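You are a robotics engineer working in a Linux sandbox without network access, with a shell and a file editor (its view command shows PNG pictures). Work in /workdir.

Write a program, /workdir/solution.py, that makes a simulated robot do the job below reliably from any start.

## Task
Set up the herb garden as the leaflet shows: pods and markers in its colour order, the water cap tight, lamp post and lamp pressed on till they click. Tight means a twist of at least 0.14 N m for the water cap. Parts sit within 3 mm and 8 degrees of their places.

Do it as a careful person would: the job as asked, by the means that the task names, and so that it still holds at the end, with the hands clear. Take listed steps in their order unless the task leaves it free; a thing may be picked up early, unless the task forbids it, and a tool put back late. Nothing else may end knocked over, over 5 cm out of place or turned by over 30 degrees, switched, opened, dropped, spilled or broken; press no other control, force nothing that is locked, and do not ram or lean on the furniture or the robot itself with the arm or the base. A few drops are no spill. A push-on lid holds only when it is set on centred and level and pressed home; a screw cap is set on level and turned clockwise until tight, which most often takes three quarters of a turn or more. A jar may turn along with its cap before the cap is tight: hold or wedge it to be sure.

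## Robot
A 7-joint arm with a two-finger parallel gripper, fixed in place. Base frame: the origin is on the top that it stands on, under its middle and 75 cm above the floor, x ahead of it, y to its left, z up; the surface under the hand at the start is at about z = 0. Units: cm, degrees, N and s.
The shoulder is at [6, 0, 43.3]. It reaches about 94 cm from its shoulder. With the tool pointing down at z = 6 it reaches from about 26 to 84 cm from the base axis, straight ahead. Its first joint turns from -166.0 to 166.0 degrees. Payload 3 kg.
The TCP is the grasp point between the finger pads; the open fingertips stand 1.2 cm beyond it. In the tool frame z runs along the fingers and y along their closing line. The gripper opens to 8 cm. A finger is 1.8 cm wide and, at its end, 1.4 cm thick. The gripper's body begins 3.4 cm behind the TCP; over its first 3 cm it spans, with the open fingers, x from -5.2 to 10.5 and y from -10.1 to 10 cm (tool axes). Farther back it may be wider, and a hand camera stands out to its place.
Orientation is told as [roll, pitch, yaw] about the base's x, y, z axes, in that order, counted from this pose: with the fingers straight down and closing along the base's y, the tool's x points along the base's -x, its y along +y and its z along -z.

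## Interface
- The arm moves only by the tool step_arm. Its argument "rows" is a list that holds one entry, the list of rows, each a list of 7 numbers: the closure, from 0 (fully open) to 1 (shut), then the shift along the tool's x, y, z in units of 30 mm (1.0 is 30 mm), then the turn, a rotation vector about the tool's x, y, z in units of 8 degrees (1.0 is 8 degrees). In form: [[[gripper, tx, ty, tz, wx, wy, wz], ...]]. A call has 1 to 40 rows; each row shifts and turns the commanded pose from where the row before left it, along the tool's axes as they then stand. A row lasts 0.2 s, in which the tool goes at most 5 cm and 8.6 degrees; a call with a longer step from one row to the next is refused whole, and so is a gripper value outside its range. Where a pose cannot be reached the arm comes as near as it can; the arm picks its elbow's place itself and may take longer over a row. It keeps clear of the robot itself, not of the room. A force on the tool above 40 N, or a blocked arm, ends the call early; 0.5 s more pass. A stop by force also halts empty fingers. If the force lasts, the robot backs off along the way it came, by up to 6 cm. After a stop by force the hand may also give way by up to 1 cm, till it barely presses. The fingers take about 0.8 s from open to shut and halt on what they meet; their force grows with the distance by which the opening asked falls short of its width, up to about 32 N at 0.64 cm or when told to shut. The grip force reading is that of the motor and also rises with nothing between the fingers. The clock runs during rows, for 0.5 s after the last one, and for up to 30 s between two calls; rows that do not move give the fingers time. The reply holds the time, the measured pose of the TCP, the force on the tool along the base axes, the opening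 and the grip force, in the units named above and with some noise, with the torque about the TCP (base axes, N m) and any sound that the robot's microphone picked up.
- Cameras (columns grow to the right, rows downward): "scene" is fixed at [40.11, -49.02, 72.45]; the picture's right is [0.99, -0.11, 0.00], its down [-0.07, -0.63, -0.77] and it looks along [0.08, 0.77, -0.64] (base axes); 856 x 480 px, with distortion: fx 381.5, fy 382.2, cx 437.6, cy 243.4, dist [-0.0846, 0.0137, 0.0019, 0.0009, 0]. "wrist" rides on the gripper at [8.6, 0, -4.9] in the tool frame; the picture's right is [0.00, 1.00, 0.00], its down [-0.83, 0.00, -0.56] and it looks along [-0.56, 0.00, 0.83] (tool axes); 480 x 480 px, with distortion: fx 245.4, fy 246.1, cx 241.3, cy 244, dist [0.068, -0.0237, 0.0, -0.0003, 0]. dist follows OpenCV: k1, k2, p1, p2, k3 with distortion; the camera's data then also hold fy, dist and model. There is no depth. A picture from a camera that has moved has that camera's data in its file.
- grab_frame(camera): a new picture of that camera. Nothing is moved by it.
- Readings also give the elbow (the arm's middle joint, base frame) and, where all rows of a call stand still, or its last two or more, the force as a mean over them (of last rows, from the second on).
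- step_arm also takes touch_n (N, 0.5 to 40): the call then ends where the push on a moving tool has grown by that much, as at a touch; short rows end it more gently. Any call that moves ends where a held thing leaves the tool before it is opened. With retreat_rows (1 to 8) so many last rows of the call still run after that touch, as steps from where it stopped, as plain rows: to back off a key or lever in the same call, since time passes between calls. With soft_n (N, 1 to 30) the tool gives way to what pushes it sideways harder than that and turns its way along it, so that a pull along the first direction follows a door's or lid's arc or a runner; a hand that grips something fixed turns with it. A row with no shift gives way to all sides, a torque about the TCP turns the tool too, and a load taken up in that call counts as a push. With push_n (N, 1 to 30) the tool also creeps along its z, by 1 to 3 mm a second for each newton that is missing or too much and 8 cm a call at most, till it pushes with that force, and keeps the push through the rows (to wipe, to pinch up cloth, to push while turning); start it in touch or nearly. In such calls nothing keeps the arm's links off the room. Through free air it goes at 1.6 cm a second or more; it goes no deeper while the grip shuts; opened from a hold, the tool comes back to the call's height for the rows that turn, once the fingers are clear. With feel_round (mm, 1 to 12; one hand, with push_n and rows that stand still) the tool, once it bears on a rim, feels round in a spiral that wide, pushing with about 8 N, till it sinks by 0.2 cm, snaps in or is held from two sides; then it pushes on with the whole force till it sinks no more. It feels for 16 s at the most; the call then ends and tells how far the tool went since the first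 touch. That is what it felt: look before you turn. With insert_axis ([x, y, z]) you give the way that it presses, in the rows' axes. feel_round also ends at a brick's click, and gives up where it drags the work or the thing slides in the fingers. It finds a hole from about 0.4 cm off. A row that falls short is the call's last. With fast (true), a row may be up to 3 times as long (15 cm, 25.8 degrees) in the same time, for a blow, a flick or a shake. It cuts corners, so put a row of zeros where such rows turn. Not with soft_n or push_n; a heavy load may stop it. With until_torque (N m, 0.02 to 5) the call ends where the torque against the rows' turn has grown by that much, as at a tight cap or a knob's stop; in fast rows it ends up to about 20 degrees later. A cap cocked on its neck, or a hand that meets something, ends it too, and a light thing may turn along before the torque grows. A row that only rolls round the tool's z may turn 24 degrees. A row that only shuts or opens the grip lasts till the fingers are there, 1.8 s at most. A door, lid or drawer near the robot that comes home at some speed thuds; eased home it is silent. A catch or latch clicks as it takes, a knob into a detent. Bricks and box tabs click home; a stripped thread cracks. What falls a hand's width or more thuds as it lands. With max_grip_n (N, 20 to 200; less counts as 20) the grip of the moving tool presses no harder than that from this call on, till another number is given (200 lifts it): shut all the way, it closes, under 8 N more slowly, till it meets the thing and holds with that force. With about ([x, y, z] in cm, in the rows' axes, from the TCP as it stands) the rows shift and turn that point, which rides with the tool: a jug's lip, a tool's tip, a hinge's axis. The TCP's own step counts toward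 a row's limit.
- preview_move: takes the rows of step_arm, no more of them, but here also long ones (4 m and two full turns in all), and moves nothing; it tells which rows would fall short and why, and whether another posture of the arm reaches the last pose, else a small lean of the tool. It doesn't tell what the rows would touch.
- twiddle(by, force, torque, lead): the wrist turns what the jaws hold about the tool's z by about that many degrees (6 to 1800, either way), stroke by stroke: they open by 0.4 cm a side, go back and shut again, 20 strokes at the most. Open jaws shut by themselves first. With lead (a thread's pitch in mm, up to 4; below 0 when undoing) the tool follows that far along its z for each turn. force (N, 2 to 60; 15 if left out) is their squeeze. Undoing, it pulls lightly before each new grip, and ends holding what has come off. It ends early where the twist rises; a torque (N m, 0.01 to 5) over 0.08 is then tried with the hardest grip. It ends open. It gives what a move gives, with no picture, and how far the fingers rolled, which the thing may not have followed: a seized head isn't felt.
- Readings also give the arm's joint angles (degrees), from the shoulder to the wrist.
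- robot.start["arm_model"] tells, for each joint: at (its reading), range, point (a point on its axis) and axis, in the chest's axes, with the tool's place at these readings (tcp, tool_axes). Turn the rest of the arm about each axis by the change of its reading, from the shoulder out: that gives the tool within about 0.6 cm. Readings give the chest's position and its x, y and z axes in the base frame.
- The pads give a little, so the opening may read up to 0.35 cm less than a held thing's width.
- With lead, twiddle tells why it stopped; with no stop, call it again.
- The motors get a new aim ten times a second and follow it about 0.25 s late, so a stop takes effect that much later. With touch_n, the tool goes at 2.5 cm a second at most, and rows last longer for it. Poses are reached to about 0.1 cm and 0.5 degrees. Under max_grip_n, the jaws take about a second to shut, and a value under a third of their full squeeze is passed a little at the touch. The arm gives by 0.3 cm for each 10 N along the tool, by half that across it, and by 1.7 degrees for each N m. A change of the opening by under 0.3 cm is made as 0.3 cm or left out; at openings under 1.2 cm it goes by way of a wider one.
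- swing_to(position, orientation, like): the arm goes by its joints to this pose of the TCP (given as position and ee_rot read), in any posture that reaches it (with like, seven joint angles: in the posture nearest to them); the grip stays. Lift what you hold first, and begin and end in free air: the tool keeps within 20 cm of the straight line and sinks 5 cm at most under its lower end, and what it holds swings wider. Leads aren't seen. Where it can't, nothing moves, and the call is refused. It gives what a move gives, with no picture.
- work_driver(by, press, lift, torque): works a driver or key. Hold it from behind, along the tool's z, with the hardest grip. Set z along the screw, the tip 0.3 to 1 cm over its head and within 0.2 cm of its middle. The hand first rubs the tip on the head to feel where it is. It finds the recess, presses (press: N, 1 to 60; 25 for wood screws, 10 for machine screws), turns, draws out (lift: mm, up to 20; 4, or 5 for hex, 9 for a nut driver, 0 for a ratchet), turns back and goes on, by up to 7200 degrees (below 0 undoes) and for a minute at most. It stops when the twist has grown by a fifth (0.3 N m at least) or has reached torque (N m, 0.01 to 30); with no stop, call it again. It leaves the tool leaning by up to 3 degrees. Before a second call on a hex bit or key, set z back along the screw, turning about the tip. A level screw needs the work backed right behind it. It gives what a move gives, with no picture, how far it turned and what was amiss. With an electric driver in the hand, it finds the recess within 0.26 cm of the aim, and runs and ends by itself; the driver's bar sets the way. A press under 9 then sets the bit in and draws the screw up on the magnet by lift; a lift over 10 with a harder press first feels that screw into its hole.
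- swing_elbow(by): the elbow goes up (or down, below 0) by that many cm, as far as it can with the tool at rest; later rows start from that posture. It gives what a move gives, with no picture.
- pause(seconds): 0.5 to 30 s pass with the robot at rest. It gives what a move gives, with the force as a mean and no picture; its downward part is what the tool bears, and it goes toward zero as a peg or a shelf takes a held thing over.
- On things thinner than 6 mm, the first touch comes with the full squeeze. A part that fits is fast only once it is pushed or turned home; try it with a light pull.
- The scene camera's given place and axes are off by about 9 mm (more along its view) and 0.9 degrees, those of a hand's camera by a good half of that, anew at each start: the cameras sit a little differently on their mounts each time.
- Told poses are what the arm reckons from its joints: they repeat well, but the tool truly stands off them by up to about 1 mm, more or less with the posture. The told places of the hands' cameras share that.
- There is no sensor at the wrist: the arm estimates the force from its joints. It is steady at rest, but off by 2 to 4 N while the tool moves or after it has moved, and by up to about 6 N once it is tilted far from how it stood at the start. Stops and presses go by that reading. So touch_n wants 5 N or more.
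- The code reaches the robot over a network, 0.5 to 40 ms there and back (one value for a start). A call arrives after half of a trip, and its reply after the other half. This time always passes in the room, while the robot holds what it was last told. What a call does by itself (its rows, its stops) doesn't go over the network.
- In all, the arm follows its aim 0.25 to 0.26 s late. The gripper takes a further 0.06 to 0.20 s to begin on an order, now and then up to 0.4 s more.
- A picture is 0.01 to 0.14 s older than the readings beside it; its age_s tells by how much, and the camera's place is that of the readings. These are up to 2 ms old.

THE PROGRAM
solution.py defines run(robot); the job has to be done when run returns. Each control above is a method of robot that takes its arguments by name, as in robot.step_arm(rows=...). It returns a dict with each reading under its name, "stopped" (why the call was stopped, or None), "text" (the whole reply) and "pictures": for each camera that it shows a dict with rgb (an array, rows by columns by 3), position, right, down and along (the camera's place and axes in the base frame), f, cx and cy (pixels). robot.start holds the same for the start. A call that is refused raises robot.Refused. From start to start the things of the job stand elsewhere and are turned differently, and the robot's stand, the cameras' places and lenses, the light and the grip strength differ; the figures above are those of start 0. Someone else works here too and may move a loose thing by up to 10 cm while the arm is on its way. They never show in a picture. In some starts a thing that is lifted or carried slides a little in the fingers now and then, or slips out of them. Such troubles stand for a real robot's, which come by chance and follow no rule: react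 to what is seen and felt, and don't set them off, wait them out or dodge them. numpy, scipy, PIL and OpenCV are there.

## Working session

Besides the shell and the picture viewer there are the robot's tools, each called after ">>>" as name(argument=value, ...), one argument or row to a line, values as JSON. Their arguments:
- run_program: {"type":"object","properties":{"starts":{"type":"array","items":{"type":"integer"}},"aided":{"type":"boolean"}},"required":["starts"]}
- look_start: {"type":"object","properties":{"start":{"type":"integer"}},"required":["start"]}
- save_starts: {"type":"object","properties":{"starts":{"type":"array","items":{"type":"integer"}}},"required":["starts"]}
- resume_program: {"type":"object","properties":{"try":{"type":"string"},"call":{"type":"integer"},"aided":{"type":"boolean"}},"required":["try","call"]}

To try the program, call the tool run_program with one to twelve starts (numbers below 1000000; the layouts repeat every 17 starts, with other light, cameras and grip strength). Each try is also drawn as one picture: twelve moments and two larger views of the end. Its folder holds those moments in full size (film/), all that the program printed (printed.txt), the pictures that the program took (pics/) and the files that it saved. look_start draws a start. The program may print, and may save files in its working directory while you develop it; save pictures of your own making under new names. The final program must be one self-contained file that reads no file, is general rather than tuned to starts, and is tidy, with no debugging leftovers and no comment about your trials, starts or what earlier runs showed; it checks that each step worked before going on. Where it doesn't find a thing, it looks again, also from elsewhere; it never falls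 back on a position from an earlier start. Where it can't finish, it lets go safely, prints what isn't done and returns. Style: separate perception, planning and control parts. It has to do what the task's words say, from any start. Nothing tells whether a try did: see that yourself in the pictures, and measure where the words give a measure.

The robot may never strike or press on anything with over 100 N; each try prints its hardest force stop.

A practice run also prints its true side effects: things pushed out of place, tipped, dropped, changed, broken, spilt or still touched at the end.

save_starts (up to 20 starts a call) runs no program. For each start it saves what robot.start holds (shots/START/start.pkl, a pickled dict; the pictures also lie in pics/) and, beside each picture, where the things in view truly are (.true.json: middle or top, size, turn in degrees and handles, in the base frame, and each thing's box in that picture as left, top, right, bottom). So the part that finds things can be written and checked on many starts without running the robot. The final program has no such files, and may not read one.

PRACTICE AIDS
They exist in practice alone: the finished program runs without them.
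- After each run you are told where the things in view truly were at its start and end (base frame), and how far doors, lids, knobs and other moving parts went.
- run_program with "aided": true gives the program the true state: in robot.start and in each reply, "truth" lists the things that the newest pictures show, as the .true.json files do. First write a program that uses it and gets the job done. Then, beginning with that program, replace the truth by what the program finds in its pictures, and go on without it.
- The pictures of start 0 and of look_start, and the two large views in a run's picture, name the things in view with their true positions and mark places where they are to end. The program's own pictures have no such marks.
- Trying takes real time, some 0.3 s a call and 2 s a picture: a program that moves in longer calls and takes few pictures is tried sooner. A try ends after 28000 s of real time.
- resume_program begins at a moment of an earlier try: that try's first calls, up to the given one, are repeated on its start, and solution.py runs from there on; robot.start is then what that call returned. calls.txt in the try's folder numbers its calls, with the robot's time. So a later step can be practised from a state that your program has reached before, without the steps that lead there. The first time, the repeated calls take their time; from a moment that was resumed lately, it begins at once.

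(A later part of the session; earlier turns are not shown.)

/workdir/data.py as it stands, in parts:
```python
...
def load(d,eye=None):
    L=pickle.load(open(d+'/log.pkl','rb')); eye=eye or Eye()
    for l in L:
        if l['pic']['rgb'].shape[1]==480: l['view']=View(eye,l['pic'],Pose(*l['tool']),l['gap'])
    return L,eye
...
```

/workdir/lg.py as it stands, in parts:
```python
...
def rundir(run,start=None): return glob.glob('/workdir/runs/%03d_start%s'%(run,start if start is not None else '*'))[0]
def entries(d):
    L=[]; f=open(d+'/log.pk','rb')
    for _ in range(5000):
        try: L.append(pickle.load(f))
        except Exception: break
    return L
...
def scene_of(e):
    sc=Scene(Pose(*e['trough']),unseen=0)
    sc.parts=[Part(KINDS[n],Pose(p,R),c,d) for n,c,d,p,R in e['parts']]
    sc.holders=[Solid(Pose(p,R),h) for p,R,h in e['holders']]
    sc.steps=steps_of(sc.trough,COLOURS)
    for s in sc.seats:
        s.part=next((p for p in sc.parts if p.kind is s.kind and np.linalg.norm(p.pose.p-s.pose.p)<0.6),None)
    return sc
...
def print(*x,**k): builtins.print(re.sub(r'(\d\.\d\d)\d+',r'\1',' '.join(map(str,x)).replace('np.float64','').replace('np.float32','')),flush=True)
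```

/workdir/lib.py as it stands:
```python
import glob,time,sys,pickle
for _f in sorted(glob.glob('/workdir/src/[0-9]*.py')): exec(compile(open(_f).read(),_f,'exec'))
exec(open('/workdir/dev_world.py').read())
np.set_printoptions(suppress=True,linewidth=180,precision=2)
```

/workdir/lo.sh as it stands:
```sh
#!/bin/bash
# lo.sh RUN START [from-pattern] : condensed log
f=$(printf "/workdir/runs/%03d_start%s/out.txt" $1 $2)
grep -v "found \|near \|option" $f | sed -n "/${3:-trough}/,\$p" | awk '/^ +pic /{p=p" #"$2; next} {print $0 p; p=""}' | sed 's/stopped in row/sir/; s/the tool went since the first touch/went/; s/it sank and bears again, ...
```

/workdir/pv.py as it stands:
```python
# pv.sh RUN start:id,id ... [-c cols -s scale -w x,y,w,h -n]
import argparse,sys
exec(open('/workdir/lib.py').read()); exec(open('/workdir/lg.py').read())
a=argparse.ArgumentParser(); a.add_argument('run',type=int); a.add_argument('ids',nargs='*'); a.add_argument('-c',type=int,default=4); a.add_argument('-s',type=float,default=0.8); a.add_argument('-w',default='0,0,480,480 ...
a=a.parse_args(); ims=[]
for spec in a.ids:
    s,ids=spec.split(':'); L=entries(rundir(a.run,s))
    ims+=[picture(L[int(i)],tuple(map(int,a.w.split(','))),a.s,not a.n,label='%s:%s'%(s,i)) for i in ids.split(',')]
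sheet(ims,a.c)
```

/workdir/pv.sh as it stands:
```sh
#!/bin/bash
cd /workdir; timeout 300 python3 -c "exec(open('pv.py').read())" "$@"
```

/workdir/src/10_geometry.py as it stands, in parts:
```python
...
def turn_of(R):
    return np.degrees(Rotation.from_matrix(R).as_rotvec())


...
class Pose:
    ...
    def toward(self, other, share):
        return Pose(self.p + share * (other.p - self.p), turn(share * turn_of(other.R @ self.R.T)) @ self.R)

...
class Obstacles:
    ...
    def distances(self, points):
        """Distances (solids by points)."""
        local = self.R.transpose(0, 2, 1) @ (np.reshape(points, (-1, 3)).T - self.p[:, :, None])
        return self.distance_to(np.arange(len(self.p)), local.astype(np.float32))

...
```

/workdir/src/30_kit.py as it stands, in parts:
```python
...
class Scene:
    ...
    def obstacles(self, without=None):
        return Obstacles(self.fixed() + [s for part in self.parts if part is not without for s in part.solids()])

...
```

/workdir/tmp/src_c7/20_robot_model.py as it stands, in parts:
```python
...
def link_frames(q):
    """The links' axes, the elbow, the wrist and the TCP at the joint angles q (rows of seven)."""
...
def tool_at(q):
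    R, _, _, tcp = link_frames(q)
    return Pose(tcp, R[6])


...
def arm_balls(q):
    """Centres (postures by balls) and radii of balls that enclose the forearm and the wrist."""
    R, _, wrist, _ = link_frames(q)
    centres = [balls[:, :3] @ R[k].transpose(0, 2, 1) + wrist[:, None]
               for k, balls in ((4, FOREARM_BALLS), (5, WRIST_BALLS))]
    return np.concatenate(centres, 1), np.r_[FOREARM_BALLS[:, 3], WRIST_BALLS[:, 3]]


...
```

```bash
cd /workdir && grep -h "leant" runs/0*/out.txt | cut -c1-200; grep -l "leant" runs/0*/out.txt; cat > tmp/fa.py <<'E'
exec(open('lib.py').read()); exec(open('lg.py').read())
L=entries(rundir(26,111))
for k in (146,147,149,150):
    e=L[k]; print(k,e['tag'],e['q'],e['tool'][0])
    R,el,wr,tcp=link_frames(e['q']); print('elbow',el,'wrist',wr)
    c,r=arm_balls(e['q'][None]); sc=scene_of(e); O=sc.obstacles()
    for cc,rr in zip(c[0],r): 
        D=O.distances(cc)[:,0]; j=D.argmin(); print('   ',cc,rr,'room %.1f'%(D[j]-rr),O.p[j])
E
timeout 100 python3 tmp/fa.py; ls runs/026_start111/film
```

```text
        1256.4 [ 51.29 -11.99   3.03] F [0.1, 0.6, 0.1] gap 2.59 ['the forearm leant on something, up to 8 N']
        1487.3 [23.04  8.78  4.77] F [-0.5, 0.1, -0.8] gap 6.3 ['the forearm leant on something, up to 8 N', 'stopped in row 10: TOUCH']
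        1489.0 [23.22  8.93  6.31] F [-1.1, 0.3, -2.5] gap 6.3 ['the forearm leant on something, up to 8 N']
        1512.4 [23.02  8.7   4.58] F [-0.1, 0.7, 0.5] gap 6.3 ['the forearm leant on something, up to 9 N', 'stopped in row 10: TOUCH']
        1514.1 [23.15  8.89  6.42] F [-2.2, -0.2, -2.6] gap 6.3 ['the forearm leant on something, up to 10 N']
        1335.5 [23.15  8.32  5.22] F [-1.3, -3.4, -1.5] gap 6.3 ['the forearm leant on something, up to 17 N', 'stopped in row 8: TOUCH']
        1336.8 [23.19  8.35  6.33] F [-3.2, -2.4, -1.9] gap 6.3 ['the forearm leant on something, up to 14 N']
        1280.1 [23.07  8.86  5.04] F [-1.1, -0.7, 0.9] gap 6.27 ['the forearm leant on something, up to 16 N', 'stopped in row 10: TOUCH']
        1281.8 [23.05  8.89  6.62] F [-1.5, -0.4, -0.1] gap 6.27 ['the forearm leant on something, up to 6 N']
runs/026_start108/out.txt
runs/026_start111/out.txt
runs/026_start112/out.txt
runs/026_start117/out.txt
146 reach_for [  -1.    27.2   31.3  153.6  148.   -15.7 -119.9] [23.08  8.81 11.95]
elbow [26.79  3.92 68.18] wrist [31.55 16.55 31.3 ]
    [33.78  8.89 63.32] 7.0 room 18.8 [ 6.  0. 30.]
    [33.31 10.51 56.53] 6.5 room 16.6 [ 6.  0. 30.]
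    [32.9  11.91 50.71] 6.3 room 16.0 [ 6.  0. 30.]
    [36.04 10.86 46.12] 5.5 room 19.3 [ 6.  0. 30.]
    [39.11 10.05 40.56] 4.5 room 15.3 [40.48 19.54 21.71]
    [38.7  11.45 34.73] 4.7 room 9.4 [40.48 19.54 21.71]
    [37.52 13.1  30.06] 5.5 room 4.0 [40.48 19.54 21.71]
    [30.7  17.04 31.48] 5.8 room 7.1 [40.48 19.54 21.71]
    [29.43 12.72 31.76] 5.5 room 9.6 [40.48 19.54 21.71]
    [28.03  8.91 35.64] 5.3 room 11.4 [ 6.  0. 30.]
147 reach_for [  14.1   36.1   17.6  150.   142.2   -7.4 -112.7] [23.12  8.85  6.33]
elbow [29.61  8.5  64.2 ] wrist [30.7  16.99 25.87]
    [35.93 13.16 58.22] 7.0 room 19.9 [ 6.  0. 30.]
    [34.82 13.97 51.36] 6.5 room 18.5 [ 6.  0. 30.]
    [33.87 14.67 45.48] 6.3 room 17.7 [40.48 19.54 21.71]
    [36.85 13.6  40.79] 5.5 room 13.6 [40.48 19.54 21.71]
    [39.67 12.64 35.12] 4.5 room 9.3 [40.48 19.54 21.71]
    [38.72 13.34 29.24] 4.7 room 3.8 [40.48 19.54 21.71]
    [37.03 14.3  24.53] 5.5 room -0.0 [40.48 19.54 21.71]
    [29.8  17.37 26.06] 5.8 room 5.0 [40.48 19.54 21.71]
    [29.05 12.93 26.23] 5.5 room 7.3 [40.48 19.54 21.71]
    [28.13  8.88 30.02] 5.3 room 11.4 [ 6.  0. 30.]
149 reach_for [  -1.    27.5   30.1  152.5  149.7  -16.1 -122.6] [23.63  8.83 11.92]
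elbow [26.99  3.77 68.03] wrist [32.46 16.24 31.19]
    [34.15  8.57 63.24] 7.0 room 19.0 [ 6.  0. 30.]
    [33.79 10.2  56.45] 6.5 room 16.9 [ 6.  0. 30.]
    [33.49 11.59 50.62] 6.3 room 16.4 [ 6.  0. 30.]
    [36.59 10.37 46.05] 5.5 room 19.5 [40.48 19.54 21.71]
    [39.63  9.39 40.5 ] 4.5 room 15.6 [40.48 19.54 21.71]
    [39.33 10.78 34.67] 4.7 room 9.6 [40.48 19.54 21.71]
    [38.24 12.48 29.99] 5.5 room 4.2 [40.48 19.54 21.71]
    [31.64 16.78 31.37] 5.8 room 6.4 [40.48 19.54 21.71]
    [30.15 12.53 31.68] 5.5 room 9.1 [40.48 19.54 21.71]
    [28.56  8.82 35.6 ] 5.3 room 11.8 [ 6.  0. 30.]
150 reach_for [  14.3   36.    16.9  149.8  144.3   -7.  -115.3] [23.09  8.83  6.34]
elbow [29.59  8.49 64.23] wrist [30.99 16.78 25.86]
    [35.98 13.07 58.27] 7.0 room 19.9 [ 6.  0. 30.]
    [34.92 13.86 51.39] 6.5 room 18.5 [ 6.  0. 30.]
    [34.01 14.53 45.5 ] 6.3 room 17.7 [40.48 19.54 21.71]
    [36.96 13.28 40.83] 5.5 room 13.7 [40.48 19.54 21.71]
    [39.75 12.15 35.18] 4.5 room 9.6 [40.48 19.54 21.71]
    [38.84 12.82 29.29] 4.7 room 4.1 [40.48 19.54 21.71]
    [37.2  13.81 24.56] 5.5 room 0.3 [40.48 19.54 21.71]
    [30.11 17.2  26.04] 5.8 room 4.7 [40.48 19.54 21.71]
    [29.16 12.8  26.23] 5.5 room 7.3 [40.48 19.54 21.71]
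    [28.04  8.81 30.03] 5.3 room 11.3 [ 6.  0. 30.]
00_0s.png
01_57s.png
02_124s.png
03_204s.png
04_286s.png
05_401s.png
06_554s.png
07_761s.png
08_988s.png
09_1218s.png
10_1463s.png
11_1644s.png
```

```bash
cd /workdir && cat > tmp/drift.py <<'E'
exec(open('lib.py').read()); exec(open('lg.py').read())
pairs=[]
for d in sorted(glob.glob('runs/026_*')):
    L=entries(d)
    for a,b in zip(L,L[1:]):
        if a['tag']==b['tag']=='reach_for' and 0<b['t']-a['t']<7 and 2<a['tool'][0][2]-b['tool'][0][2]<12: pairs.append((a['q'],b['q'],Pose(*a['tool']),Pose(*b['tool']),b['t']-a['t']))
pickle.dump([(a,b,c.p,c.R,d.p,d.R,t) for a,b,c,d,t in pairs],open('tmp/pairs.pkl','wb'))
print(len(pairs))
E
timeout 300 python3 tmp/drift.py; cat > tmp/drift2.py <<'E'
exec(open('lib.py').read()); exec(open('lg.py').read())
P=pickle.load(open('tmp/pairs.pkl','rb'))
def jac(q):
    t=tool_at(q); J=np.zeros((6,7))
    for k in range(7):
        u=tool_at(q+0.01*np.eye(7)[k]); J[:3,k]=(u.p-t.p)/0.01; J[3:,k]=turn_of(u.R@t.R.T)/0.01
    return J,t
def run(q,b,f,W=np.ones(7),n=8):
    a=tool_at(q); q=q.copy(); off=Pose()
    for k in range(n):
        J,t=jac(q); g=a.toward(b,(k+1)/n); e=np.r_[g.p-t.p,turn_of(g.R@t.R.T)]
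        Ji=np.linalg.pinv(J*W)*W[:,None]; dq=Ji@e; v=f(q); q+=dq+(v-Ji@J@v)
    return q
rows=[]
for qa,qb,pa,Ra,pb,Rb,t in P:
    q=run(qa,tool_at(qb),lambda q:0*q); J,_=jac(qb); n=np.linalg.svd(J)[2][-1]
    s=n@(qb-q); n*=np.sign(s)
    rows.append((abs(s),qa,qb,n,t))
rows.sort(key=lambda r:-r[0])
print(np.percentile([r[0] for r in rows],[10,50,75,90,100]))
for r in rows[:60:2]+rows[60::12]: print('%.1f'%r[0],r[1].round(),r[2].round(),r[3].round(2),'%.1f'%r[4])
E
timeout 300 python3 tmp/drift2.py
```

```text
303
[ 0.16  0.91  1.65  5.36 28.15]
28.2 [-23.  19.  -5. 160. 164. -10. -10.] [-13.  32.  -6. 158. 148.  -0.  14.] [ 0.25 -0.02 -0.02  0.11 -0.55  0.09  0.78] 3.9
22.5 [ 52.   6. -14. 159. 126. -15. -61.] [ 87.  24. -44. 160. 124.   2. -50.] [-0.48 -0.14  0.32 -0.13  0.44 -0.2  -0.63] 3.8
16.5 [145.  17. -46. 162.  65.  14. -15.] [122.  28. -22. 154.  89.  10. -37.] [-0.69 -0.13  0.62  0.   -0.16 -0.32  0.01] 3.3
12.6 [ -27.   16.   13.  161.  130.    0. -174.] [  -5.   29.   -8.  156.  138.   11. -181.] [ 0.6   0.01 -0.4   0.1  -0.33  0.2   0.57] 3.1
11.1 [ 15.   7.  14. 154. 144. -18. -87.] [ 49.  17. -16. 155. 132.  -6. -68.] [-0.22  0.02  0.07 -0.14  0.6  -0.06 -0.75] 2.8
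10.5 [  30.   18.    7.  159.  146.   -4. -109.] [  47.   31.   -7.  155.  145.    6. -104.] [ 0.46  0.   -0.25  0.1  -0.45  0.15  0.7 ] 3.8
9.5 [  30.   18.    7.  159.  146.   -4. -108.] [  47.   31.   -7.  155.  145.    6. -104.] [ 0.46  0.   -0.24  0.1  -0.45  0.14  0.7 ] 6.5
8.4 [  30.   18.    7.  159.  145.   -4. -108.] [  46.   31.   -7.  155.  146.    7. -106.] [ 0.47  0.   -0.24  0.1  -0.45  0.14  0.7 ] 3.8
7.5 [ 78.   5. -51. 162. 128. -11. -72.] [ 72.  22. -43. 158. 138.   2. -72.] [-0.4  -0.1   0.21 -0.12  0.5  -0.13 -0.71] 2.9
6.6 [   4.    5.   14.  156.  145.  -15. -100.] [ 44.  16. -22. 157. 133.  -2. -86.] [-0.45 -0.01  0.3  -0.12  0.49 -0.1  -0.66] 6.7
6.2 [   1.    5.   16.  155.  146.  -16. -101.] [ 44.  16. -22. 158. 132.  -2. -81.] [-0.44 -0.01  0.3  -0.13  0.5  -0.1  -0.66] 4.8
6.1 [  7.   5.  11. 156. 145. -15. -99.] [ 44.  16. -22. 157. 134.  -2. -85.] [-0.42 -0.01  0.27 -0.12  0.51 -0.1  -0.68] 3.9
5.9 [140.  22. -56. 156.  60.  21. -41.] [123.  31. -36. 150.  78.  18. -55.] [-0.62 -0.24  0.55  0.04 -0.33 -0.36  0.16] 3.9
5.8 [  2.   5.  16. 155. 146. -16. -99.] [ 44.  16. -20. 157. 130.  -4. -74.] [-0.39  0.    0.24 -0.13  0.53 -0.09 -0.69] 3.9
5.6 [  30.   18.    7.  160.  142.   -4. -105.] [  47.   31.   -8.  155.  146.    7. -105.] [ 0.47  0.   -0.25  0.1  -0.45  0.15  0.7 ] 6.6
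5.4 [-26.  18.   4. 162. 149. -10.   8.] [-12.  31.  -6. 158. 146.   0.  16.] [ 0.26 -0.02 -0.03  0.11 -0.55  0.09  0.78] 2.9
5.1 [ 11.   6.  18. 154. 144. -18. -87.] [ 51.  16. -16. 157. 124.  -6. -59.] [-0.32  0.02  0.19 -0.15  0.57 -0.08 -0.71] 2.9
4.9 [   4.    5.   13.  155.  147.  -16. -101.] [ 42.  15. -20. 157. 133.  -3. -83.] [-0.42 -0.    0.27 -0.13  0.52 -0.09 -0.68] 3.9
4.7 [   5.    5.   12.  155.  148.  -16. -102.] [ 44.  15. -21. 157. 134.  -3. -85.] [-0.42 -0.    0.27 -0.12  0.51 -0.09 -0.68] 2.9
4.5 [ 11.   7.  18. 154. 142. -18. -85.] [ 52.  17. -16. 157. 124.  -5. -58.] [-0.34  0.02  0.22 -0.15  0.56 -0.09 -0.7 ] 2.9
4.2 [ 77.   5. -51. 161. 130. -11. -76.] [ 71.  22. -43. 158. 138.   2. -74.] [-0.41 -0.09  0.22 -0.12  0.49 -0.13 -0.71] 6.5
4.1 [  13.   16.    0.  161. -149.    2.  -18.] [  10.   26.   12.  166. -158.   33.   -1.] [ 0.74 -0.05 -0.48 -0.04 -0.11 -0.12  0.44] 2.8
3.6 [ 78.   5. -52. 162. 127. -11. -71.] [ 74.  22. -44. 159. 134.   2. -67.] [-0.43 -0.11  0.24 -0.12  0.48 -0.15 -0.69] 2.8
2.7 [  32.   18.    6.  160.  141.   -3. -104.] [  46.   31.   -8.  155.  146.    7. -107.] [ 0.47  0.   -0.25  0.1  -0.45  0.14  0.7 ] 2.9
2.5 [  -3.   27.   31.  153.  150.  -16. -123.] [  13.   36.   18.  150.  144.   -8. -115.] [ 0.   -0.03  0.15  0.11 -0.61  0.03  0.76] 3.7
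2.3 [ 77.   5. -51. 161. 130. -11. -75.] [ 73.  22. -44. 159. 137.   2. -72.] [-0.42 -0.1   0.23 -0.12  0.49 -0.14 -0.7 ] 5.8
2.2 [   6.    5.   11.  155.  148.  -15. -103.] [ 43.  16. -20. 157. 134.  -4. -80.] [-0.38  0.    0.23 -0.13  0.54 -0.09 -0.7 ] 5.6
2.2 [  -1.   27.   31.  154.  148.  -16. -120.] [  14.   36.   18.  150.  142.   -7. -113.] [ 0.02 -0.04  0.14  0.12 -0.62  0.04  0.77] 2.9
2.1 [123.  13. -38. 160.  40.  13. -22.] [104.  25. -15. 153.  63.   7. -42.] [-0.57 -0.09  0.49  0.08 -0.5  -0.22  0.36] 6.7
2.1 [  -4.   28.   32.  153.  146.  -16. -119.] [  14.   36.   17.  151.  140.   -7. -111.] [ 0.04 -0.04  0.12  0.13 -0.61  0.04  0.77] 3.0
2.0 [132.  26. -47. 143.  42.  30. -31.] [121.  34. -35. 139.  52.  26. -39.] [-0.52 -0.22  0.46  0.07 -0.53 -0.27  0.34] 6.7
1.8 [107.  14. -30. 154.  23.  21. -14.] [ 98.  26. -18. 149.  38.  14. -26.] [ 0.52  0.09 -0.4  -0.07  0.6   0.15 -0.43] 4.5
1.5 [ 90.  25. -12. 147.  32.  10. -43.] [ 80.  35.  -2. 143.  36.   2. -47.] [-0.27 -0.03  0.13  0.09 -0.74 -0.1   0.58] 6.6
1.4 [ 19.   5. -60. 160.  -3.  52. -10.] [ 13.  20. -48. 158.  15.  44. -22.] [ 0.61  0.25 -0.46 -0.02  0.47  0.08 -0.35] 2.5
1.2 [ 57.  36. -51. 162.  28.  53. -35.] [ 48.  43. -35. 160.  38.  46. -38.] [-0.54 -0.29  0.27  0.06 -0.56 -0.28  0.4 ] 2.9
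1.1 [  11.   27.  -41.  159. -139.  -18.  -65.] [ -17.   32.  -18.  160. -134.   -3.  -74.] [ 0.16  0.07  0.03 -0.14 -0.58 -0.1   0.78] 4.8
1.0 [118.  20. -36. 149.  39.  18. -25.] [106.  30. -23. 144.  54.  14. -37.] [ 0.53  0.13 -0.45 -0.08  0.54  0.22 -0.38] 6.6
1.0 [  50.   18.  -58.  150. -142.  -25.   98.] [  27.   23.  -37.  152. -124.  -17.   77.] [ 0.35  0.06 -0.42  0.13  0.56 -0.09 -0.6 ] 2.8
0.9 [ 44.  33. -61. 160.  70.  35. -45.] [ 32.  43. -46. 154.  85.  35. -55.] [-0.57 -0.4   0.43  0.01 -0.28 -0.5   0.06] 6.7
0.8 [ 25.  32. -37. 142.  60.  22.  25.] [ 16.  41. -27. 136.  71.  18.  17.] [-0.56 -0.2   0.51  0.06 -0.45 -0.36  0.23] 3.8
0.7 [ 13.  20.  41. 150. -43.  19.  55.] [ 26.  30.  26. 145. -59.  15.  67.] [ 0.55 -0.16 -0.48  0.07  0.51 -0.25 -0.34] 3.8
0.6 [ 11.  33. -22. 130.  17.  35. -25.] [  8.  42. -18. 126.  20.  31. -26.] [-0.49 -0.12  0.41  0.04 -0.62 -0.11  0.42] 2.9
0.6 [ 85.  45.  -6. 103. -44.  64. -34.] [ 84.  54.  -6.  99. -44.  62. -31.] [-0.53 -0.03  0.59 -0.05 -0.49  0.26  0.24] 6.7
0.5 [ 42.  41. -53. 141.  71.  34. -81.] [ 35.  49. -44. 136.  81.  32. -88.] [ 0.51  0.38 -0.47 -0.03  0.37  0.48 -0.1 ] 5.7
0.4 [ 16.   8.  53. 154. -21.  72.  -1.] [ 20.  21.  46. 152. -32.  68.   7.] [ 0.66 -0.26 -0.57  0.03  0.29 -0.18 -0.25] 2.5
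0.3 [-29.  18.   9. 163. 143. -10.  17.] [-10.  31.  -6. 159. 143.   1.  21.] [ 0.3  -0.02 -0.07  0.12 -0.54  0.11  0.77] 5.9
0.3 [ 69.  40.  37. 131. -74.  74. -10.] [ 73.  49.  33. 126. -79.  73.  -6.] [ 0.56 -0.28 -0.55  0.02  0.33 -0.44 -0.07] 3.7
0.2 [133.  25. -54. 152.  58.  24. -35.] [121.  35. -40. 146.  75.  22. -47.] [ 0.58  0.29 -0.52 -0.04  0.37  0.38 -0.18] 6.6
0.1 [ 54.  28.  23. 132. -28.  24.  20.] [ 59.  36.  17. 129. -33.  19.  24.] [ 0.47 -0.1  -0.4   0.06  0.63 -0.15 -0.44] 3.9
0.1 [ 24.  20.  46. 158. -61.  16.  38.] [ 36.  32.  31. 150. -83.  16.  56.] [ 0.64 -0.21 -0.57  0.02  0.27 -0.36 -0.09] 6.7
0.0 [-140.   57.   82.  160.  -56.   79.   45.] [-132.   58.   70.  158.  -63.   74.   47.] [ 0.25 -0.64 -0.08  0.06  0.37 -0.56 -0.25] 2.5
```

```bash
cd /workdir && for s in 35 106 108; do echo "=========== $s"; W=180 N=48 ./lo.sh 26 $s "post top" | grep -v "inspect\|preview"; done
```

```text
=========== 35
 post top [40.54 19.23 22.66] was [40.75 19.41 22.7 ] [ 0.52 0.58 -179.14] Match(share=(0.67), visible=(128.5), views=2)
 == 1214 s (real 1833) lamp [24.41 8.68 2.5 ] station score -5.3 width 4.90
 access p=[25.28 8.68 4.65] yaw -0 pitch -0 roll 0 leg [0. 0. 5.6] [ 29. 18. 7. 159. 148. -4. -112.]
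 access p=[ 43.46 -18.45 4.7 ] yaw -90 pitch -0 roll 0 leg [0. 2.9 4.8] [-35. 38. 18. 119. 155. -26. -88.]
 locate lamp [ 0.16 -0.09 0. ] [0. 0. 0.09] 0.75 151 / 0.75 151 #115
 locate lamp [0. 0.01 0. ] [0. 0. 0.01] 0.44 277 / 0.05 126 #116
1231 s: the lamp is no longer where it was
 track [0. 0.] 0.01 0.00 0 #117 #118 #119
 missing []
 == 1244 s (real 1878) lamp [24.21 2.09 2.5 ] station score -9.8 width 4.90
 access p=[22.19 2.08 4.35] yaw -180 pitch 6 roll 0 leg [2. 0.3 2. ] [ -29. 25. 18. 164. -155. 16. -37.]
 access p=[ 43.46 -15.56 4.4 ] yaw 90 pitch 6 roll 0 leg [0. 0. 5.6] [ 2. 38. -28. 122. -152. -24. 44.]
 locate lamp [-0.18 -0.07 0. ] [ 0. 0. -0.1] 0.90 69 / 0.90 69 #120
 locate lamp [ 0.01 -0. 0. ] [ 0. 0. -0.01] 0.79 197 / 0.71 128 #121
 gripped 4.75 [-0.4 -0.1 1.5]
1277 s: the lamp did not go in
1277 s: no way to [21.5 39.4 4.4]
1277 s: no way to [ 43.5 -15.6 4.4]
1277 s: no way to [17.4 39.4 4.4]
1277 s: no way to [21.5 39.4 4.4]
1277 s: no way to [ 43.5 -15.6 4.4]
1277 s: no way to [17.4 39.4 4.4]
1277 s: no way to [21.5 39.4 4.4]
1277 s: no way to [ 43.5 -15.6 4.4]
1277 s: no way to [17.4 39.4 4.4]
1277 s: no way to [21.5 39.4 4.4]
1277 s: no way to [ 43.5 -15.6 4.4]
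1277 s: no way to [17.4 39.4 4.4]
1277 s: no way to [21.5 39.4 4.4]
1277 s: no way to [ 43.5 -15.6 4.4]
1277 s: no way to [17.4 39.4 4.4]
1277 s: no way to [21.5 39.4 4.4]
1277 s: no way to [ 43.5 -15.6 4.4]
1277 s: no way to [17.4 39.4 4.4]
1277 s: no way to [21.5 39.4 4.4]
no way to [ 43.5 -15.6 4.4]
no way to [ 43.5 -15.6 4.4]
 1289.1 [24.19 2.28 4.35] F [0.2, -1.3, 4.5] gap 4.75 ['sir 12: TOUCH']
Not done: lamp
end 1294 s, real 1950 s
=========== 106
 post top [40.54 24.45 22.65] was [40.55 24.56 22.7 ] [ 0.08 0.45 -178.99] Match(share=(0.73), visible=(121.0), views=2)
 == 1241 s (real 1855) lamp [24.35 13.74 2.5 ] seat score -6.3 width 4.90
 access p=[25.22 13.74 4.65] yaw -0 pitch -0 roll 0 leg [1.6 1.2 2. ] [124. 49. -54. 163. 110. 40. -34.]
 access p=[39.67 24.43 24.25] yaw -179 pitch 0 roll -0 leg [0. 0. 5.1] [ 77. -17. -43. 151. -16. 43. -133.]
 locate lamp [ 0.21 -0. 0. ] [0. 0. 0.03] 0.76 130 / 0.76 130 #114
 locate lamp [0.01 0.01 0. ] [0. 0. 0.01] 0.71 256 / 0.63 127 #115
 gripped 4.73 [-0.4 -0.5 0.6]
 held: staying 0.26 slid 0.65 foot [0.44 0.06 0.45] turn [ 0.81 9.23 -0.56] stayed [-0.01 -0.01 0. ] #116
 track [0. 0.] -0.03 0.00 0
 held: staying 0.64 slid 0.62 foot [-0.3 0.01 -0.18] turn [ 0.05 -1.78 -0.14] stayed [ 0. 0. -0.01] #117
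 track [0. 0.] -0.03 0.00 0
 1278.4 [39.79 24.38 26.24] F [-1.0, 0.2, 0.7] gap 4.73 ['sir 4: TOUCH']
 lowered 2.29 of 1.90
 1286.3 [40.08 24.43 25.31] F [-0.2, 1.3, -3.0] gap 4.73 ['went: [0.28, 0.05, -0.93]', 'sir 3: SANK']
 felt 1.37 off [0.35 0.01 1.37]
 held: staying 0.61 slid 0.65 foot [-0.31 0. -0.17] turn [-0.02 -0.66 -0.14] stayed [0. 0. 0.01] #118
 track [0. 0.] -0.03 0.00 0
 1295.0 [39.79 24.47 26.18] F [-0.8, -0.3, 0.3] gap 4.73 ['sir 5: TOUCH']
 lowered 2.24 of 1.90
 1300.6 [40.07 24.54 25.18] F [-0.8, -0.5, 1.1] gap 4.73 ['went: [0.27, 0.07, -0.97]', 'sir 3: SANK']
 felt 1.24 off [0.34 0.11 1.24]
 held: staying 0.55 slid 0.66 foot [-0.05 0.01 -0.07] turn [ 0.12 1.35 -0.11] stayed [0. 0. 0.] #119
 track [0. 0.] -0.03 0.00 0
 1313.1 [39.81 24.49 26.17] F [-1.1, -1.8, 1.6] gap 4.73 ['sir 6: TOUCH']
 lowered 2.22 of 1.90
 1319.2 [40.04 24.54 25.16] F [-1.4, -0.6, 0.5] gap 4.73 ['went: [0.22, 0.04, -0.98]', 'sir 3: SANK']
 felt 1.22 off [0.32 0.07 1.22]
 held: staying 0.51 slid 0.64 foot [-0.04 0. -0.08] turn [0.09 1.38 0.01] stayed [0. 0. 0.] #120
 track [0. 0.] -0.03 0.00 0
 1328.9 [39.77 24.48 26.13] F [0.9, 0.4, 1.2] gap 4.73 ['sir 6: TOUCH']
 lowered 2.18 of 1.90
 1335.5 [40.06 24.56 25.14] F [-0.8, 0.9, 0.7] gap 4.73 ['went: [0.28, 0.07, -1.0]', 'sir 3: SANK']
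 felt 1.20 off [0.32 0.1 1.2 ]
1339 s: the lamp did not go in
1339 s: no way to [ 46.2 -13.2 4.4]
 1342.9 [41.08 -3.75 30.3 ] F [-0.7, 0.7, -0.1] gap 0.02 ['stopped: the held thing left the tool']
1343 s: the lamp slipped out of the fingers
 1351.5 [43.3 -4.58 19.15] F [-1.1, -0.9, 0.2] gap 0.0 ['heard: snap', 'stopped: the force on the tool passed its limit at 40 N (the readings are from after the stop)']
 track [0. 0.] -0.03 0.00 0 #121 #122 #123
 claim lamp [0. 0. 0.] Match(share=(0.0), visible=(0.0), views=0)
 tumbled lamp (array([ 20.16, -15.31, 4.38]), array([ 0.66, -0.74, -0.12])) Match(share=(0.34), visible=(85.2), views=1) []
 missing [('lamp', '', 1)]
 1372.8 [36.27 9.5 24. ] F [-1.6, -4.6, 7.8] gap 7.96 ['stopped: the force on the tool passed its limit at 40 N (the readings are from after the stop)'] #124
 1373.7 [36.43 9.44 23.89] F [-2.4, -5.3, 12.0] gap 7.96 ['stopped: the force on the tool passed its limit at 50 N (the readings are from after the stop)']
 1374.6 [36.64 9.49 23.88] F [-1.2, -1.3, 4.6] gap 7.99 ['stopped: the force on the tool passed its limit at 41 N (the readings are from after the stop)']
 1375.6 [36.79 9.47 23.84] F [-0.5, -1.7, 6.2] gap 7.99 ['stopped: the force on the tool passed its limit at 40 N (the readings are from after the stop)']
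 1376.5 [36.93 9.55 23.81] F [-1.3, -4.7, 8.6] gap 7.94 ['stopped: the force on the tool passed its limit at 46 N (the readings are from after the stop)']
 1377.4 [37.09 9.52 23.89] F [-1.4, -2.4, 6.1] gap 7.99 ['stopped: the force on the tool passed its limit at 40 N (the readings are from after the stop)']
=========== 108
 post top [40.59 24.78 22.69] was [40.73 24.8 22.7 ] [ 0.32 0.08 -179.55] Match(share=(0.73), visible=(120.0), views=2)
 == 1524 s (real 2280) lamp [24.35 13.86 2.5 ] seat score -6.1 width 4.90
 access p=[25.22 13.86 4.65] yaw -0 pitch -0 roll 0 leg [1.6 1.2 2. ] [124. 48. -54. 162. 110. 40. -34.]
 access p=[39.72 24.77 24.29] yaw -180 pitch 0 roll -0 leg [0. 0. 5.1] [ 75. -16. -40. 150. -15. 42. -133.]
 locate lamp [ 0.28 -0.04 0. ] [0. 0. 0.2] 0.76 131 / 0.76 131 #135
 locate lamp [0.01 0.02 0. ] [ 0. 0. -0.08] 0.70 258 / 0.63 127 #136
 gripped 4.75 [0.2 1.5 1. ]
1545 s: the lamp did not go in
1545 s: no way to [ 46.4 -13. 4.8]
1545 s: no way to [ 46.4 -11.4 4.8]
1545 s: no way to [ 46.4 -13. 4.8]
1545 s: no way to [ 46.4 -11.4 4.8]
1545 s: no way to [ 46.4 -13. 4.8]
1545 s: no way to [ 46.4 -11.4 4.8]
1545 s: no way to [ 46.4 -13. 4.8]
1545 s: no way to [ 46.4 -11.4 4.8]
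1545 s: no way to [ 46.4 -13. 4.8]
1545 s: no way to [ 46.4 -11.4 4.8]
1545 s: no way to [ 46.4 -13. 4.8]
1545 s: no way to [ 46.4 -11.4 4.8]
1545 s: no way to [ 46.4 -13. 4.8]
no way to [ 46.4 -11.4 4.8]
no way to [ 46.4 -11.4 4.8]
 1560.9 [26.82 14.99 6.69] F [-0.1, 1.7, -0.2] gap 4.75 ['sir 7: TOUCH']
Not done: lamp
end 1565 s, real 2337 s
```

```bash
cd /workdir && for s in 112 117 42; do echo "=========== $s"; W=150 N=100 ./lo.sh 26 $s "post top" | grep -v "inspect\|preview\|track\|locate\|seated\|touched\|pressed\|TOUCH" | head -36; done
```

```text
=========== 112
 post top [40.77 19.43 22.69] was [40.98 19.56 22.7 ] [ 0.15 -0.23 -0.72] Match(share=(0.48), visible=(128.5), views=1)
 == 1273 s (real 2122) lamp [24.41 8.61 2.5 ] station score -5.4 width 4.90
 access p=[25.28 8.61 4.65] yaw -0 pitch -0 roll 0 leg [0. 0. 5.6] [ 29. 18. 7. 159. 148. -4. -112.]
 access p=[20.73 39.76 4.7 ] yaw -0 pitch -0 roll 0 leg [ 0. -2.9 4.8] [ 57. 37. 17. 121. 156. -25. -88.]
 gripped 4.72 [-2.9 -1.6 3.8]
 1302.6 [25.26 8.39 6.66] F [-0.4, -1.9, -2.4] gap 0.0 ['sir 7: the held thing left the tool']
1303 s: the lamp slipped out of the fingers
 missing []
 == 1314 s (real 2178) lamp [24.54 8.32 2.5 ] station score -5.4 width 4.90
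 access p=[25.41 8.33 4.65] yaw 0 pitch -0 roll 0 leg [0. 0. 5.6] [ 29. 18. 7. 159. 147. -4. -112.]
 access p=[20.73 39.76 4.7 ] yaw -0 pitch -0 roll 0 leg [ 0. -2.9 4.8] [ 57. 37. 17. 121. 156. -25. -88.]
1325 s: the fingers met something on their way down
 == 1327 s (real 2200) lamp [24.59 8.33 2.5 ] station score -5.7 width 4.90
 access p=[23.15 8.32 4.35] yaw 0 pitch 12 roll 0 leg [0.6 0. 5.6] [ -1. 27. 28. 152. 152. -16. -127.]
 access p=[ 44.83 -18.92 4.4 ] yaw 90 pitch 12 roll 0 leg [0. 0. 5.6] [-13. 37. -3. 118. 154. -24. 98.]
1336 s: the fingers met something on their way down
 1336.8 [23.19 8.35 6.33] F [-3.2, -2.4, -1.9] gap 6.3 ['the forearm leant on something, up to 14 N']
 == 1339 s (real 2223) lamp [24.59 8.34 2.5 ] station score -7.7 width 4.90
 access p=[25.46 8.34 4.65] yaw -180 pitch 18 roll 0 leg [0. 0. 5.6] [ 15. 16. -2. 160. -151. 0. -16.]
 access p=[ 44.83 -18.34 4.7 ] yaw 90 pitch 18 roll 0 leg [0. 0. 5.6] [ 18. 44. -42. 120. -152. -22. 50.]
 gripped 4.75 [-3.9 -3.5 3.9]
 held: staying 0.36 slid 0.66 foot [-0.05 0.26 -0.35] turn [-0.13 0.81 -0.72] stayed [ 0. -0.01 -0.01] #122
 lowered -0.06 of 0.00
 == 1387 s (real 2278) lamp [ 44.83 -17.47 2.55] seat score 0.5 width 4.90
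 access p=[ 44.83 -17.47 4.1 ] yaw -90 pitch -0 roll 0 leg [0. 0. 5.6] [ 27. 33. -40. 143. 64. 23. 20.]
 access p=[40.76 19.42 23.69] yaw -1 pitch -0 roll 0 leg [0. 0. 5.1] [ 69. -19. -42. 154. -19. 42. 44.]
 gripped 4.78 [-1.4 -2.5 1.4]
 1411.4 [ 46.69 -15.19 15.41] F [-1.5, -1.5, -1.7] gap 0.0 ['stopped: the held thing left the tool']
1411 s: the lamp slipped out of the fingers
 missing []
 == 1422 s (real 2315) lamp [ 45.82 -16.72 2.5 ] seat score 0.5 width 4.90
 access p=[ 45.82 -16.72 4.05] yaw -92 pitch -0 roll 0 leg [0. 0. 5.6] [ 30. 35. -41. 142. 65. 25. 23.]
 access p=[40.76 19.42 23.69] yaw -1 pitch -0 roll 0 leg [0. 0. 5.1] [ 69. -19. -42. 154. -19. 42. 44.]
 gripped 4.78 [-2.6 -1. -1. ]
 held: staying 0.43 slid 0.57 foot [ 0.26 -0.03 -0.12] turn [ 0.22 4.31 -0.1 ] stayed [-0.01 -0. -0. ] #130
 lowered 1.77 of 1.90
=========== 117
 post top [40.3 19.38 22.67] was [40.43 19.64 22.7 ] [ 0.3 0.74 -178.98] Match(share=(0.66), visible=(121.5), views=2)
 == 1258 s (real 2000) lamp [24.36 8.68 2.5 ] station score -6.8 width 4.90
 access p=[22.91 8.68 4.65] yaw -0 pitch 12 roll 0 leg [ 0.6 -0. 5.6] [ 0. 27. 27. 152. 156. -16. -130.]
 access p=[ 44.82 -18.78 4.7 ] yaw 90 pitch 12 roll 0 leg [0. 0. 5.6] [-13. 37. -2. 118. 155. -24. 98.]
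1280 s: the fingers met something on their way down
 1281.8 [23.05 8.89 6.62] F [-1.5, -0.4, -0.1] gap 6.27 ['the forearm leant on something, up to 6 N']
 == 1284 s (real 2032) lamp [24.52 8.84 2.5 ] station score -6.9 width 4.90
 access p=[25.1 8.84 4.65] yaw 180 pitch 21 roll 0 leg [0. 0. 5.6] [ 17. 16. -2. 161. -152. 1. -13.]
 access p=[ 44.82 -17.91 4.7 ] yaw 90 pitch 21 roll 0 leg [0. 0. 5.6] [ 23. 46. -45. 121. -152. -21. 53.]
 gripped 4.73 [ 2.9 0.1 -1.3]
 held: staying 0.48 slid 0.70 foot [-0.02 0.12 -0.22] turn [ 0.18 0.85 -0.51] stayed [ 0. -0.01 -0.01] #120
 lowered 0.00 of 0.00
 == 1338 s (real 2104) lamp [ 44.82 -17.34 2.55] seat score 0.3 width 4.90
 access p=[ 44.82 -17.34 4.1 ] yaw 90 pitch -0 roll 0 leg [0. 0. 5.6] [-78. 35. 42. 143. -66. 25. -67.]
 access p=[40.3 19.37 23.67] yaw 1 pitch -0 roll 0 leg [0. 0. 5.1] [ 71. -21. -44. 155. -21. 42. 44.]
 gripped 4.76 [ 0. -1.3 0.8]
 held: staying 0.40 slid 0.59 foot [ 0.18 0.01 -0.09] turn [-0.04 4.3 0.15] stayed [-0.01 0.01 -0.01] #123
 lowered 1.80 of 1.90
 1383.9 [40.41 19.86 23.8 ] F [1.0, -1.0, 2.0] gap 4.76 ['went: [0.08, 0.51, -1.65]', 'sir 3: SANK']
 felt 0.15 off [0.1 0.46 0.15]
 access p=[40.29 19.36 24.67] yaw 46 pitch -0 roll 0 leg [0. 0. 5.1] [-13. -23. 45. 154. 23. 45. -34.]
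 1407.8 [40.32 19.42 24.72] F [-4.8, -1.8, 21.5] gap 0.0 ['heard: snap']
 refused [-46.6 36.4 98.9 150. -22.3 86.1 15. ] [-104.02 88.27 107.67 164.34 -68.56 96.12 52. ]
The herb garden is set up.
end 1427 s, real 2266 s
=========== 42
 post top [40.43 23.99 22.65] was [40.41 24.07 22.7 ] [ 0.28 0.08 -0.01] Match(share=(0.73), visible=(125.0), views=2)
 == 1311 s (real 2045) lamp [24.45 13.67 2.5 ] seat score -4.4 width 4.90
 access p=[24.45 13.67 4.35] yaw 180 pitch 30 roll 0 leg [0. 2.9 4.8] [ 112. 29. -49. 161. -151. 14. 41.]
 access p=[40.44 23.98 23.95] yaw 180 pitch 30 roll -0 leg [0. 0. 5.1] [ 127. 28. -94. 135. -154. -24. 17.]
 gripped 4.79 [ 0.1 -1.4 0.8]
 held: staying 0.57 slid 0.67 foot [-0.06 -0.05 -0.14] turn [-0.34 3.17 -0.3 ] stayed [-0.01 0. 0. ] #125
 lowered 1.79 of 1.90
 1357.1 [40.29 24.04 24.09] F [-0.5, -1.0, -1.9] gap 4.79 ['went: [-0.17, 0.07, -1.66]', 'sir 3: SANK']
 felt 0.12 off [-0.11 0.04 0.12]
 access p=[40.44 23.98 24.65] yaw 45 pitch -0 roll 0 leg [0. 0. 5.1] [ 78. -17. -44. 150. -16. 43. 2.]
 1381.4 [40.6 24.06 24.76] F [-7.6, -5.5, 20.4] gap 0.0 ['heard: snap']
 refused [125.1 32.7 -61.8 147.4 29.4 84.5 -20.9] [ 130.69 87.34 -107.27 163.15 68.75 95.47 -52. ]
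The herb garden is set up.
end 1398 s, real 2177 s
```

```bash
cd /workdir
cp -r src tmp/src_c8; grep -n "pic 1[01][0-9]" runs/026_start117/out.txt | tr '\n' ' ' | sed 's/  */ /g'; ./pv.sh 26 117:104,105,108,111,112,114,115,116,123 -c 3 -s 0.9
```

```text
443: pic 100 carry_over 996.6 448: pic 101 check_seated 1017.3 455: pic 102 reach_for 1025.2 457: pic 103 reach_for 1033.3 460: pic 104 carry_over 1049.6 465: pic 105 check_seated 1062.0 469: pic 106 reach_for 1069.1 471: pic 107 reach_for 1075.5 479: pic 108 check_seated 1184.3 486: pic 109 reach_for 1192.6 488: pic 110 reach_for 1195.1 491: pic 111 carry_over 1210.1 498: pic 112 check_seated 1233.3 506: pic 113 check_seated 1254.2 509: pic 114 look_round 1255.3 510: pic 115 look_round 1257.7 517: pic 116 reach_for 1271.8 519: pic 117 reach_for 1275.5 529: pic 118 reach_for 1297.4 531: pic 119 reach_for 1303.9 
```

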